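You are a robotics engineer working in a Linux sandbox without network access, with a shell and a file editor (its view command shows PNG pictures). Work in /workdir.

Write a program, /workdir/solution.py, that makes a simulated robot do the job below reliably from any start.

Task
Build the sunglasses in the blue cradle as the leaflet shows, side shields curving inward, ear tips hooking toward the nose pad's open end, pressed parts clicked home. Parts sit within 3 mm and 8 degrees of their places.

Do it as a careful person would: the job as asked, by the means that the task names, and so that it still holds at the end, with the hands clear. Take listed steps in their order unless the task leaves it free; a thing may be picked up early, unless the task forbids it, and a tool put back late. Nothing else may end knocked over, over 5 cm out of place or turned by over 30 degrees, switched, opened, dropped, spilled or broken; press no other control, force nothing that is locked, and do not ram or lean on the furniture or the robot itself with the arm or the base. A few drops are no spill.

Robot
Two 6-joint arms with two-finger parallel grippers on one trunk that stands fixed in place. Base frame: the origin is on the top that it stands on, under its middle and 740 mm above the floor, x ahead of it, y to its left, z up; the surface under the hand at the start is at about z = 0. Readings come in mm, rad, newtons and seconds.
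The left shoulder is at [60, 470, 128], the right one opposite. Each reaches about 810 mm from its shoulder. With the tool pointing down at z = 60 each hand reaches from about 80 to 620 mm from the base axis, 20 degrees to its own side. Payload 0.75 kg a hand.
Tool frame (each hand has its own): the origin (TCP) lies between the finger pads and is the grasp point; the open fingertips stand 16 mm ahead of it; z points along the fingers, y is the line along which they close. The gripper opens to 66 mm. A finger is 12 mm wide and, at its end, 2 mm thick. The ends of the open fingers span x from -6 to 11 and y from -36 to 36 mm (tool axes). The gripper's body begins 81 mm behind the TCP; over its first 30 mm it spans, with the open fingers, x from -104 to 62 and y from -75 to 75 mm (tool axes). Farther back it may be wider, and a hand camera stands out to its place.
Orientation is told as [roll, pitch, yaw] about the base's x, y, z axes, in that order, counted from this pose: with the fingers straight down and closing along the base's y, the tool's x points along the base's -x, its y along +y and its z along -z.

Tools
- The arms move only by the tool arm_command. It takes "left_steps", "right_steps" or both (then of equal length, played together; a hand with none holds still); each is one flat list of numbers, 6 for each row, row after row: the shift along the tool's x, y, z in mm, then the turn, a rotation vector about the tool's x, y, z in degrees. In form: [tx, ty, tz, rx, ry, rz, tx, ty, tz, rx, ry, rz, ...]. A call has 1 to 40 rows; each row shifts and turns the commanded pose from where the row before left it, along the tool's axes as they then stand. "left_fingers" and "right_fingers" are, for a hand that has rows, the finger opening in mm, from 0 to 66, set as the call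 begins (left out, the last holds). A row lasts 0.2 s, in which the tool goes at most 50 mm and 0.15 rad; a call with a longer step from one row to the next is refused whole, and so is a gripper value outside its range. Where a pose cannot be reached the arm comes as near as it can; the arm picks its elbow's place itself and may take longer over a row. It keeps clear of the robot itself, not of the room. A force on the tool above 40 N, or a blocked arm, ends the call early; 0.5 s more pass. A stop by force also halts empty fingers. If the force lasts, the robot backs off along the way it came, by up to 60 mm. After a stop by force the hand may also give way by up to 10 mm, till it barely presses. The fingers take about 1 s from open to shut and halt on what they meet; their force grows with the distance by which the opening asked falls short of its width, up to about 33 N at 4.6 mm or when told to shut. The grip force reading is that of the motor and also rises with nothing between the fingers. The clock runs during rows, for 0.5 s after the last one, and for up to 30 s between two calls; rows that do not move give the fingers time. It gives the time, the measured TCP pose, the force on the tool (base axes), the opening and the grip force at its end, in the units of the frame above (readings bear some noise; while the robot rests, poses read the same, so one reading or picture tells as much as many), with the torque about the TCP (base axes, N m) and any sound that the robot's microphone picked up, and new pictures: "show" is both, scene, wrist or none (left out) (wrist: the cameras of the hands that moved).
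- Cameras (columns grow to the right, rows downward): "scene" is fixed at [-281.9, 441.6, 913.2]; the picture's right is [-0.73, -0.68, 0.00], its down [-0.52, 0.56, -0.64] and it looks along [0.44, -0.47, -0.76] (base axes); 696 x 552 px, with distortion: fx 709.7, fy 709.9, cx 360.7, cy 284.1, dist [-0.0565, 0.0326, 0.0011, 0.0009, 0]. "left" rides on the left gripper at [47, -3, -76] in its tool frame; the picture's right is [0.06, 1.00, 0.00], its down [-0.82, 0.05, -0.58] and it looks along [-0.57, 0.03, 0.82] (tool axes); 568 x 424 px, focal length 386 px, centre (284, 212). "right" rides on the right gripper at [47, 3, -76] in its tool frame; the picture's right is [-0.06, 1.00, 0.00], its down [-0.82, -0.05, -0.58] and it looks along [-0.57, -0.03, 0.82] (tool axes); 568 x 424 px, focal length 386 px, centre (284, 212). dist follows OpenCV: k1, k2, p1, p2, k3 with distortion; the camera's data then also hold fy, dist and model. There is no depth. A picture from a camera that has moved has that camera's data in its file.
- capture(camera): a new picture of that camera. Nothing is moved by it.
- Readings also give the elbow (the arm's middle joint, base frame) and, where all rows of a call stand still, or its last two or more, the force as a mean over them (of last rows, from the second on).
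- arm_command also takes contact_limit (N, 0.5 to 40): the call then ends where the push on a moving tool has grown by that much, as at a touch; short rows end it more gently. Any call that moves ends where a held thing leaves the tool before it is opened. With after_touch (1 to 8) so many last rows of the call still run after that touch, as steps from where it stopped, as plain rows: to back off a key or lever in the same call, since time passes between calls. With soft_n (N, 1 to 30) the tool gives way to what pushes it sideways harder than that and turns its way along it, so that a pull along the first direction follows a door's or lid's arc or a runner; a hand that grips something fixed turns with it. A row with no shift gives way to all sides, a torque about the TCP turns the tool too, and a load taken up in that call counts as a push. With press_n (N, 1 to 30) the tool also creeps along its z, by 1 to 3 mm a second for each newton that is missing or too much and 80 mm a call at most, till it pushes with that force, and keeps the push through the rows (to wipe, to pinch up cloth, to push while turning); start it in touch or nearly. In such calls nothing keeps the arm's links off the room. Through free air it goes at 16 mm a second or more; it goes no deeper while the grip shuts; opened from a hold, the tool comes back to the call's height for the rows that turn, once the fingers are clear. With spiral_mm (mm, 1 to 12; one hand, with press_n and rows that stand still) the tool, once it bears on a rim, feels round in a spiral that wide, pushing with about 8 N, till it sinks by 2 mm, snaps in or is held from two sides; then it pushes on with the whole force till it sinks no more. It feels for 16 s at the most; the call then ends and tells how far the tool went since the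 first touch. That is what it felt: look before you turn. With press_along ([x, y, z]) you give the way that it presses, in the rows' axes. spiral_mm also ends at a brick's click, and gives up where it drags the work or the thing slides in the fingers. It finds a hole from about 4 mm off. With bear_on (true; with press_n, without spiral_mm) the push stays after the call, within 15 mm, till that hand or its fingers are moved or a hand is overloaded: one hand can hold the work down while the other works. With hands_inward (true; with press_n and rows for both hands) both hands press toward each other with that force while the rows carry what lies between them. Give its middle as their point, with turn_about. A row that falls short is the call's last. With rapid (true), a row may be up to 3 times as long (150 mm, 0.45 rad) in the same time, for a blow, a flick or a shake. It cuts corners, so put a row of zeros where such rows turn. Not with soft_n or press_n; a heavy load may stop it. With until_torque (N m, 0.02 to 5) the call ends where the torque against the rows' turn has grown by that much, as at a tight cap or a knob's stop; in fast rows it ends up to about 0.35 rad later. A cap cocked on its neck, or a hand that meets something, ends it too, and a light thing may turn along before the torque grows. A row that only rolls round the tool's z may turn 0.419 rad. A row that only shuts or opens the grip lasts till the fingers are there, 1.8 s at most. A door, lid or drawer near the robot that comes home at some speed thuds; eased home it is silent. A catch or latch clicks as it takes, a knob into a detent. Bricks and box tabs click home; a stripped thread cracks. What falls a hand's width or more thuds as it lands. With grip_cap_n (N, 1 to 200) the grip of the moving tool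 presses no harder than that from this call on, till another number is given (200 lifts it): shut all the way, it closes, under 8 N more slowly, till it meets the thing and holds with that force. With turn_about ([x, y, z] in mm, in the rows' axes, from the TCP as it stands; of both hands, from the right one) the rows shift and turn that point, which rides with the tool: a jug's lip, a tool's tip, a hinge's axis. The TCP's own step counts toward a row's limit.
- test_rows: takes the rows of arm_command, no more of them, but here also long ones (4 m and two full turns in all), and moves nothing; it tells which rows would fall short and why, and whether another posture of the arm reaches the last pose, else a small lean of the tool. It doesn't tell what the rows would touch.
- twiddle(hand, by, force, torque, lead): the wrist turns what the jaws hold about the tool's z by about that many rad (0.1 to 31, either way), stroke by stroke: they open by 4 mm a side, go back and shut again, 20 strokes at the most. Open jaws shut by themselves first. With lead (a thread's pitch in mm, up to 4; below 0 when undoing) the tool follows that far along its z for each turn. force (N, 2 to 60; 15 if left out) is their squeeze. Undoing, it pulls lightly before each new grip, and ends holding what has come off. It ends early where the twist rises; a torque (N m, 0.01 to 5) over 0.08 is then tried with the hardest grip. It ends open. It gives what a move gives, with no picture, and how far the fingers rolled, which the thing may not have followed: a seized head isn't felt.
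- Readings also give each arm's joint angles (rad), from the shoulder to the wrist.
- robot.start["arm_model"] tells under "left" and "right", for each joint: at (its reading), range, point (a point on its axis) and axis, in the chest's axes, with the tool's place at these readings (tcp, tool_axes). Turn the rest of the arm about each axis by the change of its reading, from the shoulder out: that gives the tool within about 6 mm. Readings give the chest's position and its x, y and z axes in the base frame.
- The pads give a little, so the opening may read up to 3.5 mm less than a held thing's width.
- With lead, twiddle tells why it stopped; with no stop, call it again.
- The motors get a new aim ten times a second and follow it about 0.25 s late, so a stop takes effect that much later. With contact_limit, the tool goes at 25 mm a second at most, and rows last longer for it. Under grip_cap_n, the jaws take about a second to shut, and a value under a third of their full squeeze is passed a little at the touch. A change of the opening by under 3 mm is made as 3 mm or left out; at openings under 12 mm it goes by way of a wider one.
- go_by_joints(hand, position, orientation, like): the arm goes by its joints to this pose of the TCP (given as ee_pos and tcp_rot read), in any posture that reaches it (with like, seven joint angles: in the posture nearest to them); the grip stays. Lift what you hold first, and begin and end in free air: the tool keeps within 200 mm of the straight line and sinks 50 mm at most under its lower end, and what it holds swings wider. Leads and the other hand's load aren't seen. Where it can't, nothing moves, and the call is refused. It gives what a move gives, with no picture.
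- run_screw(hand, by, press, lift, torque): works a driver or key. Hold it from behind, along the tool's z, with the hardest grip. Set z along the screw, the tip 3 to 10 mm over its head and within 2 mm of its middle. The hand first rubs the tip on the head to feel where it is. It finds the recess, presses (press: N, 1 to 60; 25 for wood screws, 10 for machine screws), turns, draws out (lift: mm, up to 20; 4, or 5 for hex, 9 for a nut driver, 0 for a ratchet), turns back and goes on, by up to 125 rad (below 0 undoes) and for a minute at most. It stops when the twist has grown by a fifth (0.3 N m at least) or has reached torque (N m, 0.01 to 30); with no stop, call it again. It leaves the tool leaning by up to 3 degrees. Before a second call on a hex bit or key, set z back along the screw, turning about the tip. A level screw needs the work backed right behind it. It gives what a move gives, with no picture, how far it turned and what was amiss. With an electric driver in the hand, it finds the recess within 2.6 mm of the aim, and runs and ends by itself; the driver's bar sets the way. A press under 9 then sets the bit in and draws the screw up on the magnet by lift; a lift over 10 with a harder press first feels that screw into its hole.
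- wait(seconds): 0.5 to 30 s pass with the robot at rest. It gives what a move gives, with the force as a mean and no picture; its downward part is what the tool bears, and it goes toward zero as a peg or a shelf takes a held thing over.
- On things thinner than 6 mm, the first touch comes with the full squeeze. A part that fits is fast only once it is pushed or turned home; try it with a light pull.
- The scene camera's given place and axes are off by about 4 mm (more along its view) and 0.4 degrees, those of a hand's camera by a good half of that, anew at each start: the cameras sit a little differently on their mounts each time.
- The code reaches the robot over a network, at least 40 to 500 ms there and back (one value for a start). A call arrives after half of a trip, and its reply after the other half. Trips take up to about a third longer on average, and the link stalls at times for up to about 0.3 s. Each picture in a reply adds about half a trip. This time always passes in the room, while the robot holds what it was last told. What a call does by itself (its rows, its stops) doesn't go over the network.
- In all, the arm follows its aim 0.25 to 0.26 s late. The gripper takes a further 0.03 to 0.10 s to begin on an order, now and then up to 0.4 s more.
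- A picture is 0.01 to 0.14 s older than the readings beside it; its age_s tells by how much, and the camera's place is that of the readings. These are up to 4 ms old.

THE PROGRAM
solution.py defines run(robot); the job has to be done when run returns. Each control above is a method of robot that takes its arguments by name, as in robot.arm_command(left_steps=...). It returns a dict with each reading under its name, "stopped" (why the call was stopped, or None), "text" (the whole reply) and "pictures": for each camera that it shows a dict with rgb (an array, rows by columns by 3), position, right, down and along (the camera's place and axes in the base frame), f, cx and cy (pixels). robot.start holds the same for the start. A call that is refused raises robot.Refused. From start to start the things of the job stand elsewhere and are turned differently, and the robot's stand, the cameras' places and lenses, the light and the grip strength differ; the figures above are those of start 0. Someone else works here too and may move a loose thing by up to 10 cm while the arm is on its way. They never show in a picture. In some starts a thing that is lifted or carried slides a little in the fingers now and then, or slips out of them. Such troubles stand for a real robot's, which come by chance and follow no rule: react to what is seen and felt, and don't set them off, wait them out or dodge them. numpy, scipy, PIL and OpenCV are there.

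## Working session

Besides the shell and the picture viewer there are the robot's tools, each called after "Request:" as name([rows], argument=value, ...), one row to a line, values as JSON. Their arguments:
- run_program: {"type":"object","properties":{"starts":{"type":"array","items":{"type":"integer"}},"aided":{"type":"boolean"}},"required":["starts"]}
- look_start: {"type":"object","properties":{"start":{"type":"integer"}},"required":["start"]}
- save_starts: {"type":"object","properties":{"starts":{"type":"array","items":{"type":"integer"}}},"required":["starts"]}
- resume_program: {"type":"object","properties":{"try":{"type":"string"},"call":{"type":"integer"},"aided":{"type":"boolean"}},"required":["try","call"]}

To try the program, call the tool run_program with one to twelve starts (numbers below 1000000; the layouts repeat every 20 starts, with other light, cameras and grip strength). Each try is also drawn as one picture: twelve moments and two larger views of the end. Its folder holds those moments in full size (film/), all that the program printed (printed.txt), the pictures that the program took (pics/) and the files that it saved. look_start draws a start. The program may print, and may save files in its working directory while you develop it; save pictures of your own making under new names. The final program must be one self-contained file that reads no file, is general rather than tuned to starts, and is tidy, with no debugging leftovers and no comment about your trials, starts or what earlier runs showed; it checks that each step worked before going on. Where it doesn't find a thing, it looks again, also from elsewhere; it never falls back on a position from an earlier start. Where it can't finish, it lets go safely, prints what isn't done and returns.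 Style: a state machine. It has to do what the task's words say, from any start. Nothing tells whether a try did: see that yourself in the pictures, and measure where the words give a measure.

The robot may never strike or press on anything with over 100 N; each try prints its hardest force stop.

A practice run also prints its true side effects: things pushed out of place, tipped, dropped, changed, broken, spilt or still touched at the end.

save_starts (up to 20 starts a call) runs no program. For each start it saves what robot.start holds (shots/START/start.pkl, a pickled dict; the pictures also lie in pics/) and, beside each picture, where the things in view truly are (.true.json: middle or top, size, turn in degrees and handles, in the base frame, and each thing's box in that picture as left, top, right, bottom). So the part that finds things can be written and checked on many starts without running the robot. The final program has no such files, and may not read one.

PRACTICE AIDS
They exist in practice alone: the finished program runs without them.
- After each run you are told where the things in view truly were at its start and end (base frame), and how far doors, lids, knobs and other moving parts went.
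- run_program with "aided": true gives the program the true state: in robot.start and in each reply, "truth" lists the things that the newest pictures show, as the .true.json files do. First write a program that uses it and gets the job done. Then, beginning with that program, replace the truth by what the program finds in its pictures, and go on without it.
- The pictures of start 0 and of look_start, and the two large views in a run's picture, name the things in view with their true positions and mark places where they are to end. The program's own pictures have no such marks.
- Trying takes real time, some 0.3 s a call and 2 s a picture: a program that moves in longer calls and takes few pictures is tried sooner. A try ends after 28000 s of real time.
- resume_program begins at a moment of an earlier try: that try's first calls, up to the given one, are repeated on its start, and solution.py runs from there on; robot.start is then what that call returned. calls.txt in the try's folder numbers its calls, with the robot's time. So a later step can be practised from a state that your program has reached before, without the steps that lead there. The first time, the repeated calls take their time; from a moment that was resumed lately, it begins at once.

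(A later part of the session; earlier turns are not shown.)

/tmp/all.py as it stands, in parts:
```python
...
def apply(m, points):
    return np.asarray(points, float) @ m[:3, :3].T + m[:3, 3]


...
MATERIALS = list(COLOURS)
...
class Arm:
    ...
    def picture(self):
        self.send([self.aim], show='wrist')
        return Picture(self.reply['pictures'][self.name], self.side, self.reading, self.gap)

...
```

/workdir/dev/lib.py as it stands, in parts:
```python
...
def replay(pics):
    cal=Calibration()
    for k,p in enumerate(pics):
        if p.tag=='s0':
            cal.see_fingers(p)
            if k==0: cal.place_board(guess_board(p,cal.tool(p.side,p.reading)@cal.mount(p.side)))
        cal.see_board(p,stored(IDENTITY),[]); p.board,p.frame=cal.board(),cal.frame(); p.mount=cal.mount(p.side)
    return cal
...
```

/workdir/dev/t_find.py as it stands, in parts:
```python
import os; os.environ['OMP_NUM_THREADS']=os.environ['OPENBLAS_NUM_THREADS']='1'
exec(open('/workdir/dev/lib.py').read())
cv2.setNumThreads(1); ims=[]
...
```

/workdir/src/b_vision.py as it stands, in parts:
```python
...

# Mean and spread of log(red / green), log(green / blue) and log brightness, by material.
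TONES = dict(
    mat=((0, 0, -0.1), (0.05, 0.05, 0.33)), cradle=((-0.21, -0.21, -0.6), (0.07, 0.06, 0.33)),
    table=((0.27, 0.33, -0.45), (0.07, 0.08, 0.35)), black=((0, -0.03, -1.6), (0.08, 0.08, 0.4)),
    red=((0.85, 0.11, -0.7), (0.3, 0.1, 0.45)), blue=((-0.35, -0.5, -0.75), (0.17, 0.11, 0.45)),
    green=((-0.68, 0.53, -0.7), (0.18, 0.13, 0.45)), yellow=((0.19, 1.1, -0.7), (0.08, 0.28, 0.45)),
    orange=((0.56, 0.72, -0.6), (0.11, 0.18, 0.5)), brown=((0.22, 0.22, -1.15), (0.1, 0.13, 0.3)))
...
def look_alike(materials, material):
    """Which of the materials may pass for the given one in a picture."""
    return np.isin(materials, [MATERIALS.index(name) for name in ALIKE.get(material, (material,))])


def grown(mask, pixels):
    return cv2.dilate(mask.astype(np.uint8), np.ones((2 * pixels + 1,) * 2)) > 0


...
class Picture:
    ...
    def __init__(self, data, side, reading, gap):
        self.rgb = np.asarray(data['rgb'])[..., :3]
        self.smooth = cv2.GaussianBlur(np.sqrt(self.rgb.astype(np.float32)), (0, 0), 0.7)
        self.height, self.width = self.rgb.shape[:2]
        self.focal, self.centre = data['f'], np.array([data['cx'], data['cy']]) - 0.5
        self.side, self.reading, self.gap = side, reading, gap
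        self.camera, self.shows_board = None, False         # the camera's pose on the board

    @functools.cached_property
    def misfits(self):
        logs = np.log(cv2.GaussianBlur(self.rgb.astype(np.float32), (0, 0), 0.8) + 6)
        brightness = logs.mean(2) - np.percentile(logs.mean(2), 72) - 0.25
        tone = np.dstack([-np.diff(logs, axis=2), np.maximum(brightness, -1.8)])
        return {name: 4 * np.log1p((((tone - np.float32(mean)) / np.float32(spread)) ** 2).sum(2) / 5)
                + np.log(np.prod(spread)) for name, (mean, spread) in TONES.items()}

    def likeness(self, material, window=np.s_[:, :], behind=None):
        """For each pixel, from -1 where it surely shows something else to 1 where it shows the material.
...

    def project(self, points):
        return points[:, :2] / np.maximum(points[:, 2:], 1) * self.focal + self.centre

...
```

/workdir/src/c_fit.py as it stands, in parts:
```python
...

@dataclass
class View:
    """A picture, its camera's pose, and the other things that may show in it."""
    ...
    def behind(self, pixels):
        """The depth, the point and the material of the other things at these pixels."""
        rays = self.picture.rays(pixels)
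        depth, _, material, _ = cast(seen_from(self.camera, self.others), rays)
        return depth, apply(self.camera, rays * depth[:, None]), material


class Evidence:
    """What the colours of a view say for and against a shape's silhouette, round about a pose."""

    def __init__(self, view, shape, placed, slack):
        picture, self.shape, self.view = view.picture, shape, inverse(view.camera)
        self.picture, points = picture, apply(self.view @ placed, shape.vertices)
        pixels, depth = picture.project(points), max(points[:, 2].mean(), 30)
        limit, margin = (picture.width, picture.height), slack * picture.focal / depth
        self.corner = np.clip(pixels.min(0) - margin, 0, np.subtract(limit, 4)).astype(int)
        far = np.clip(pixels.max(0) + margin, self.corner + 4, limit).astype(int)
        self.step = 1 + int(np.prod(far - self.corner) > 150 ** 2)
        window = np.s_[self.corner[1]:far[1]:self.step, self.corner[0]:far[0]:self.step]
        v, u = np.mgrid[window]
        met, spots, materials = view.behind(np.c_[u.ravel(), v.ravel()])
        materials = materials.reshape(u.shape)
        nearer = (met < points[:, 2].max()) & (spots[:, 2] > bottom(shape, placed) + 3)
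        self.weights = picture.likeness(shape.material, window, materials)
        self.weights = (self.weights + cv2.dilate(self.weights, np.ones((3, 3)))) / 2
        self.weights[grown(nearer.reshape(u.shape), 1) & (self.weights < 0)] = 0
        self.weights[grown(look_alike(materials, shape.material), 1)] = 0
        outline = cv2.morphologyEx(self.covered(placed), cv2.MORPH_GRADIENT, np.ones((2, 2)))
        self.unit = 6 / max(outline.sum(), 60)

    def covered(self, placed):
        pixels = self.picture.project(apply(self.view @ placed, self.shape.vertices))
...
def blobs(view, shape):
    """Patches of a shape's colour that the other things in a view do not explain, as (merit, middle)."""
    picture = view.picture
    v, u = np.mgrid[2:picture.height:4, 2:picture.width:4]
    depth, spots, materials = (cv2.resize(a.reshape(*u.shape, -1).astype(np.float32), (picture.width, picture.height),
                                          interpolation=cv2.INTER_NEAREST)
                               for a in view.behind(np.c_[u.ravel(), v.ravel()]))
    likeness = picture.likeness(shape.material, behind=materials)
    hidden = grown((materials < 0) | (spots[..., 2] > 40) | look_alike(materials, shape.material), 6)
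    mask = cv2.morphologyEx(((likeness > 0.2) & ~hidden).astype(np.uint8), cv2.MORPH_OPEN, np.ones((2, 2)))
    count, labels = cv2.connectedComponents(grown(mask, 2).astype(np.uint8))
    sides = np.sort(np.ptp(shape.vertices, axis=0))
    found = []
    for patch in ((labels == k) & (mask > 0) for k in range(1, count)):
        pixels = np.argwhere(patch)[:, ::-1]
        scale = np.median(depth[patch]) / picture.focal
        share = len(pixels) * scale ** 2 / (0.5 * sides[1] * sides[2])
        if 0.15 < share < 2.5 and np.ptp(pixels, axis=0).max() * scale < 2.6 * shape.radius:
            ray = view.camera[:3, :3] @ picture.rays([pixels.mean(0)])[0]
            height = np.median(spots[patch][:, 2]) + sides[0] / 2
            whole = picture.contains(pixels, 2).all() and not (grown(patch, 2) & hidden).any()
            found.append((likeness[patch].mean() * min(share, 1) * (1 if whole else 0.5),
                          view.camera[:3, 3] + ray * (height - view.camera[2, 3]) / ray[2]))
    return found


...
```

View /tmp/a.jpg

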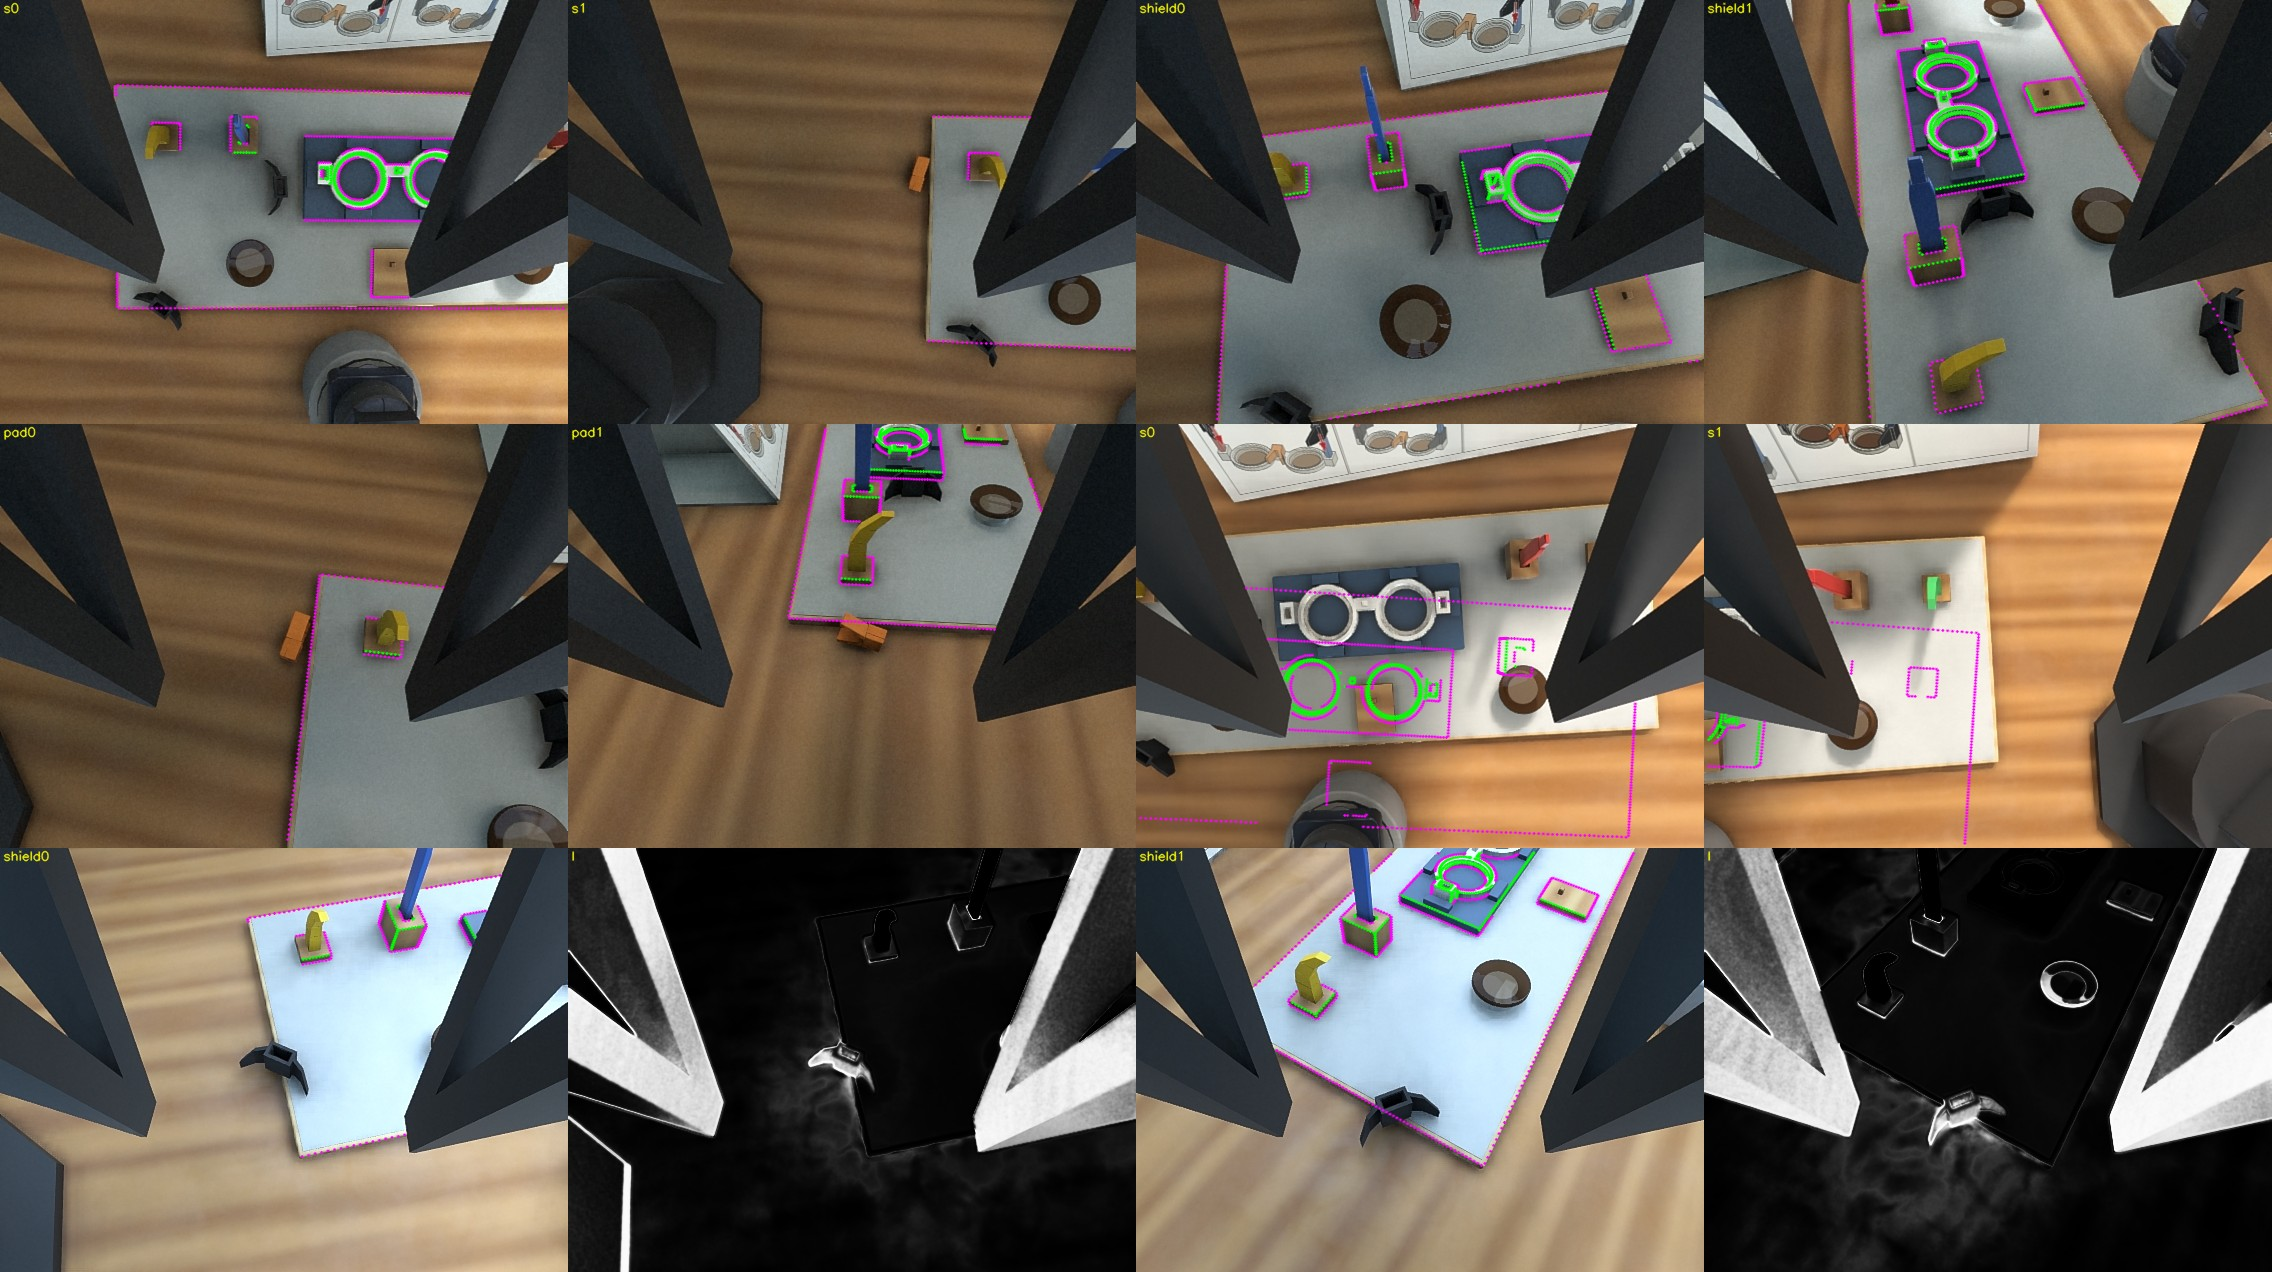

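```bash
cd /workdir && python3 - <<'EOF'
p='src/b_vision.py'; s=open(p).read()
a=s.index("    @functools.cached_property\n    def misfits"); b=s.index("    def project(self")
s=s[:a]+s[b:]
a=s.index("# Mean and spread of log(red"); b=s.index("@dataclass\nclass Edges")
tones=s[a:b]; s=s[:a]+s[b:]
open(p,'w').write(s)
p='src/c_fit.py'; s=open(p).read()
s=s.replace("@dataclass\nclass View:",tones+"@dataclass\nclass View:")
s=s.replace('''        return depth, apply(self.camera, rays * depth[:, None]), material
''','''        return depth, apply(self.camera, rays * depth[:, None]), material

    @functools.cached_property
    def misfits(self):
        """How badly each pixel fits each material. Light and wood vary, so the mat sets
        the white balance, and the table's tone is taken from the picture."""
        logs = np.log(cv2.GaussianBlur(self.picture.rgb.astype(np.float32), (0, 0), 0.8) + 6)
        brightness = logs.mean(2) - np.percentile(logs.mean(2), 72) - 0.25
        tone = np.dstack([-np.diff(logs, axis=2), np.maximum(brightness, -1.8)])
        v, u = np.mgrid[8:self.picture.height:16, 8:self.picture.width:16].reshape(2, -1)
        materials, tints = self.behind(np.c_[u, v])[2], {}
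        for name in ('mat', 'table'):
            samples = tone[v, u][materials == MATERIALS.index(name)] - TONES[name][0]
            tints[name] = np.median(np.vstack([samples, np.zeros((8, 3))]), axis=0)
        misfits = {}
        for name, (mean, spread) in TONES.items():
            away = (tone - np.float32(mean + tints.get(name, tints['mat'] * (1, 1, 0)))) / np.float32(spread)
            misfits[name] = 4 * np.log1p((away ** 2).sum(2) / 5) + np.log(np.prod(spread))
        return misfits

    def likeness(self, material, behind, window=np.s_[:, :]):
        """For each pixel, from -1 where it surely shows something else to 1 where it shows the material.
        Rivals other than the materials behind count as unlikely."""
        rivals = [self.misfits[name][window] + 5 * ~grown(look_alike(behind, name) | (behind < 0), 3)
                  for name in TONES.keys() - {material}]
        return np.tanh((np.min(rivals, axis=0) - self.misfits[material][window]) / 2).astype(np.float32)
''')
s=s.replace("picture.likeness(shape.material, window, materials)","view.likeness(shape.material, materials, window)")
s=s.replace("picture.likeness(shape.material, behind=materials)","view.likeness(shape.material, materials)")
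open(p,'w').write(s)
p='dev/lib.py'; s=open(p).read()
s=s.replace("    for k,p in enumerate(pics):\n        if p.tag=='s0'","    pics.sort(key=lambda p:p.at is not None)\n    for k,p in enumerate(pics):\n        if p.tag=='s0'")
open(p,'w').write(s)
EOF
(python3 dev/t_find.py "range(0,10)" > /tmp/f0.txt 2>&1 &  python3 dev/t_find.py "range(10,20)" > /tmp/f1.txt 2>&1; wait); cat /tmp/f0.txt /tmp/f1.txt | sed 's/  */ /g' | grep -v "shield blob" | sed 's/blob.*err/err/' | cut -c1-110;  cat /tmp/f0.txt /tmp/f1.txt | grep "shield blob" | sed 's/.*tilt/tilt/' | awk '{print $2,$6,$8}' | tr '\n' ';'
```

```text
0 shows 1111111111 board [-1.71 0.87] 1.4s
 shield [(11,), (10,), (35, -122, 18)] 0.5s
 nose [(4,), (-76, 398, 18), (-155, 378, 22)] 0.1s
 se pad err [0.5 0.3 0.1] tilt 2/2 dyaw -0 lead 0.23 out 0.59 1.9s
1 shows 1111111111 board [ 0.38 -0.23] 1.3s
 shield [(4,), (12,), (184, -276, 9)] 0.4s
 nose [(1,), (-154, 388, 24), (-114, -327, 12), (-199, 417, 24), (-136, -328, 24)] 0.1s
 se pad err [0.1 0.5 0.5] tilt 4/3 dyaw -0 lead 0.26 out 0.77 2.4s
2 shows 1111111111 board [-2.12 -1.3 ] 1.1s
 shield [(2,), (5,), (152, -22, 27), (146, 81, 26), (154, 179, 29), (160, 128, 20), (166, -72, 27), (172, -118
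 nose [(6,), (174, 28, 5), (173, 4, 6), (-138, 287, 18), (-198, 316, 24)] 0.1s
 se pad err [-0.4 0.5 0.6] tilt 1/2 dyaw -0 lead 0.22 out 0.96 1.5s
3 shows 1111111111 board [ 3.42 -1.22] 1.2s
 shield [(7,), (19,), (164, 278, 9)] 0.4s
 nose [(7,)] 0.1s
 se pad err [-0.1 0.2 -0.2] tilt 27/28 dyaw 3 lead 0.28 out 0.62 1.9s
4 shows 1111111111 board [4.64 2.32] 1.4s
 shield [(12,), (3,), (-153, 57, 9)] 0.4s
 nose [(5,), (-155, 389, 24), (-96, 390, 24), (-130, 387, 24), (-136, -329, 24), (-197, 415, 24), (-164, -18, 
 se pad err [-0. 0.2 0.5] tilt 3/2 dyaw 1 lead 0.26 out 0.86 2.0s
5 shows 1111111111 board [2.23 1.46] 1.4s
 shield [(3,), (5,), (34, -121, 18)] 0.4s
 nose [(4,), (-154, 377, 24), (-96, 381, 20), (-136, -328, 24), (-62, 400, 24)] 0.1s
 se pad err [0.4 0.2 0.3] tilt 1/2 dyaw -1 lead 0.22 out 0.86 1.6s
6 shows 1111111111 board [ 1.2 -1.32] 1.2s
 shield [(4,), (2,), (173, 152, 9), (-59, 124, 34), (187, -34, 9), (181, 66, 9), (-174, 26, 9), (-75, 149, 34)
 nose [(3,), (-196, 361, 24)] 0.1s
 se pad err [ 0.1 -0.5 -0.1] tilt 33/32 dyaw 4 lead 0.20 out 0.58 1.9s
7 shows 1111111111 board [-3.24 1.93] 1.2s
 shield [(4,), (4,), (187, -183, 9), (186, -303, 9)] 0.4s
 nose [(2,), (-64, 298, 21), (-156, -118, 25)] 0.1s
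 se pad err [-0.8 -0.1 -0.8] tilt 24/24 dyaw -2 lead 0.17 out 0.73 1.9s
8 shows 1111111111 board [ 6.65 -2.81] 1.6s
 shield [(7,), (3,), (171, -159, 9), (145, 30, 25), (176, -98, 9), (-64, 134, 34), (38, -122, 18), (156, -11, 
 nose [(4,), (181, -126, 6)] 0.1s
 se pad err [-0.6 -0.6 -0.4] tilt 90/90 dyaw 89 lead 0.02 out 0.36 1.8s
9 shows 1111111111 board [ 5.44 -1.39] 1.1s
 shield [(2,), (23,), (177, -81, 9), (172, 25, 17), (191, 77, 9), (186, -29, 9), (181, -169, 9)] 0.4s
 nose [(10,), (-111, -329, 24), (-137, -328, 24)] 0.1s
 se pad err [-0.2 0.1 0.1] tilt 2/2 dyaw -0 lead 0.20 out 0.71 2.1s
10 shows 1111111111 board [ 3.59 -1.86] 1.6s
 shield [(10,), (2,), (-173, 73, 9), (172, -173, 9)] 0.5s
 nose [(2,), (-127, -329, 14), (-157, 381, 17), (-100, 384, 17), (-133, 373, 18), (-196, 413, 24)] 0.1s
 se pad err [ 0.3 -0.5 0.5] tilt 1/2 dyaw 0 lead 0.23 out 0.81 2.3s
11 shows 1111111111 board [-3.43 -0.4 ] 1.3s
 shield [(11,), (3,)] 0.4s
 nose [(2,), (-109, -329, 21), (-99, 387, 16), (-135, -329, 24)] 0.1s
 se pad err [ 0.1 -0.2 0.1] tilt 3/2 dyaw 1 lead 0.22 out 0.89 1.5s
12 shows 1111111111 board [-4.41 1.68] 1.2s
 shield [(8,), (4,)] 0.4s
 nose [(4,), (-117, -329, 16), (-85, 132, 29), (-157, -15, 10), (-101, 386, 15), (-138, -326, 15), (-153, 73, 
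 se pad err [0.2 0.8 0.8] tilt 2/2 dyaw -1 lead 0.22 out 0.81 1.4s
13 shows 1111111111 board [ 2.14 -0.38] 1.4s
 shield [(3,), (14,), (-188, -18, 9), (-157, 4, 9), (34, -121, 18), (176, 17, 9)] 0.4s
 nose [(3,)] 0.1s
 se pad err [-0. 0.3 0.3] tilt 4/2 dyaw 0 lead 0.24 out 0.83 1.9s
14 shows 1111111111 board [2.95 0.44] 1.6s
 shield [(12,), (6,), (-149, 16, 9)] 0.4s
 nose [(2,)] 0.1s
 se pad err [ 0. -0.5 0.1] tilt 3/2 dyaw 1 lead 0.18 out 0.79 1.6s
15 shows 1111111111 board [1.19 2.09] 1.4s
 shield [(5,), (13,), (178, 150, 9)] 0.4s
 nose [(6,)] 0.1s
 se pad err [ 0.4 -0.4 -0. ] tilt 2/2 dyaw -0 lead 0.24 out 0.59 2.5s
16 shows 1111111111 board [-2.37 2.61] 1.5s
 shield [(14,), (4,), (-62, 141, 34)] 0.4s
 nose [(2,), (-153, -17, 15), (-154, 384, 23), (-112, -331, 18), (-194, 410, 23)] 0.1s
 se pad err [0. 0.1 0.5] tilt 4/2 dyaw 0 lead 0.20 out 0.86 1.5s
17 shows 1111111111 board [-1.44 -2.82] 1.2s
 shield [(2,), (5,), (164, 242, 9), (-62, 132, 22), (186, 131, 9), (194, 218, 9), (-193, 28, 9), (182, 56, 9),
 nose [(3,), (-131, 325, 23), (-160, 326, 20), (-100, 334, 15)] 0.1s
 se pad err [ 0.2 -0.2 0.3] tilt 3/2 dyaw 1 lead 0.28 out 0.72 1.5s
18 shows 1111111111 board [1.33 3.05] 1.2s
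 shield [(6,), (2,)] 0.4s
 nose [(4,), (-160, 330, 19)] 0.1s
 se pad err [ 0.3 -0.4 -0.3] tilt 40/39 dyaw -14 lead 0.11 out 0.82 1.9s
19 shows 1111111111 board [-2.8 -0.55] 1.1s
 shield [(3,), (6,), (187, -90, 9)] 0.4s
 nose [(10,)] 0.1s
 se pad err [-0.6 0.8 0.4] tilt 28/28 dyaw -1 lead 0.20 out 0.65 1.7s
1/0 0.63 0.97;1/0 0.56 1.00;0/0 0.81 1.00;0/0 0.61 1.00;1/0 0.50 0.99;117/118 1.02 0.99;0/0 0.56 0.96;0/0 0.76 0.97;1/0 0.66 0.98;0/0 0.52 1.00;0/0 0.71 0.96;0/0 0.62 1.00;90/90 0.83 0.96;90/90 0.89 1.00;1/0 0.53 0.97;1/0 0.52 1.00;1/0 0.76 1.00;0/0 0.59 0.91;91/90 0.97 1.00;16/18 0.63 0.97;0/0 0.49 1.00;0/0 0.68 0.96;0/0 0.60 1.00;0/0 0.61 1.00;1/0 0.62 0.96;1/0 0.83 1.00;1/0 0.61 1.00;1/0 0.74 0.97;0/0 0.74 0.99;0/0 0.53 0.98;0/0 0.57 1.00;19/20 0.59 0.94;90/90 0.77 1.00;0/0 0.47 1.00;91/90 0.79 0.85;1/0 0.60 0.98;1/0 0.40 0.99;16/16 0.48 1.00;91/90 0.79 0.91;1/0 0.48 1.00;
```

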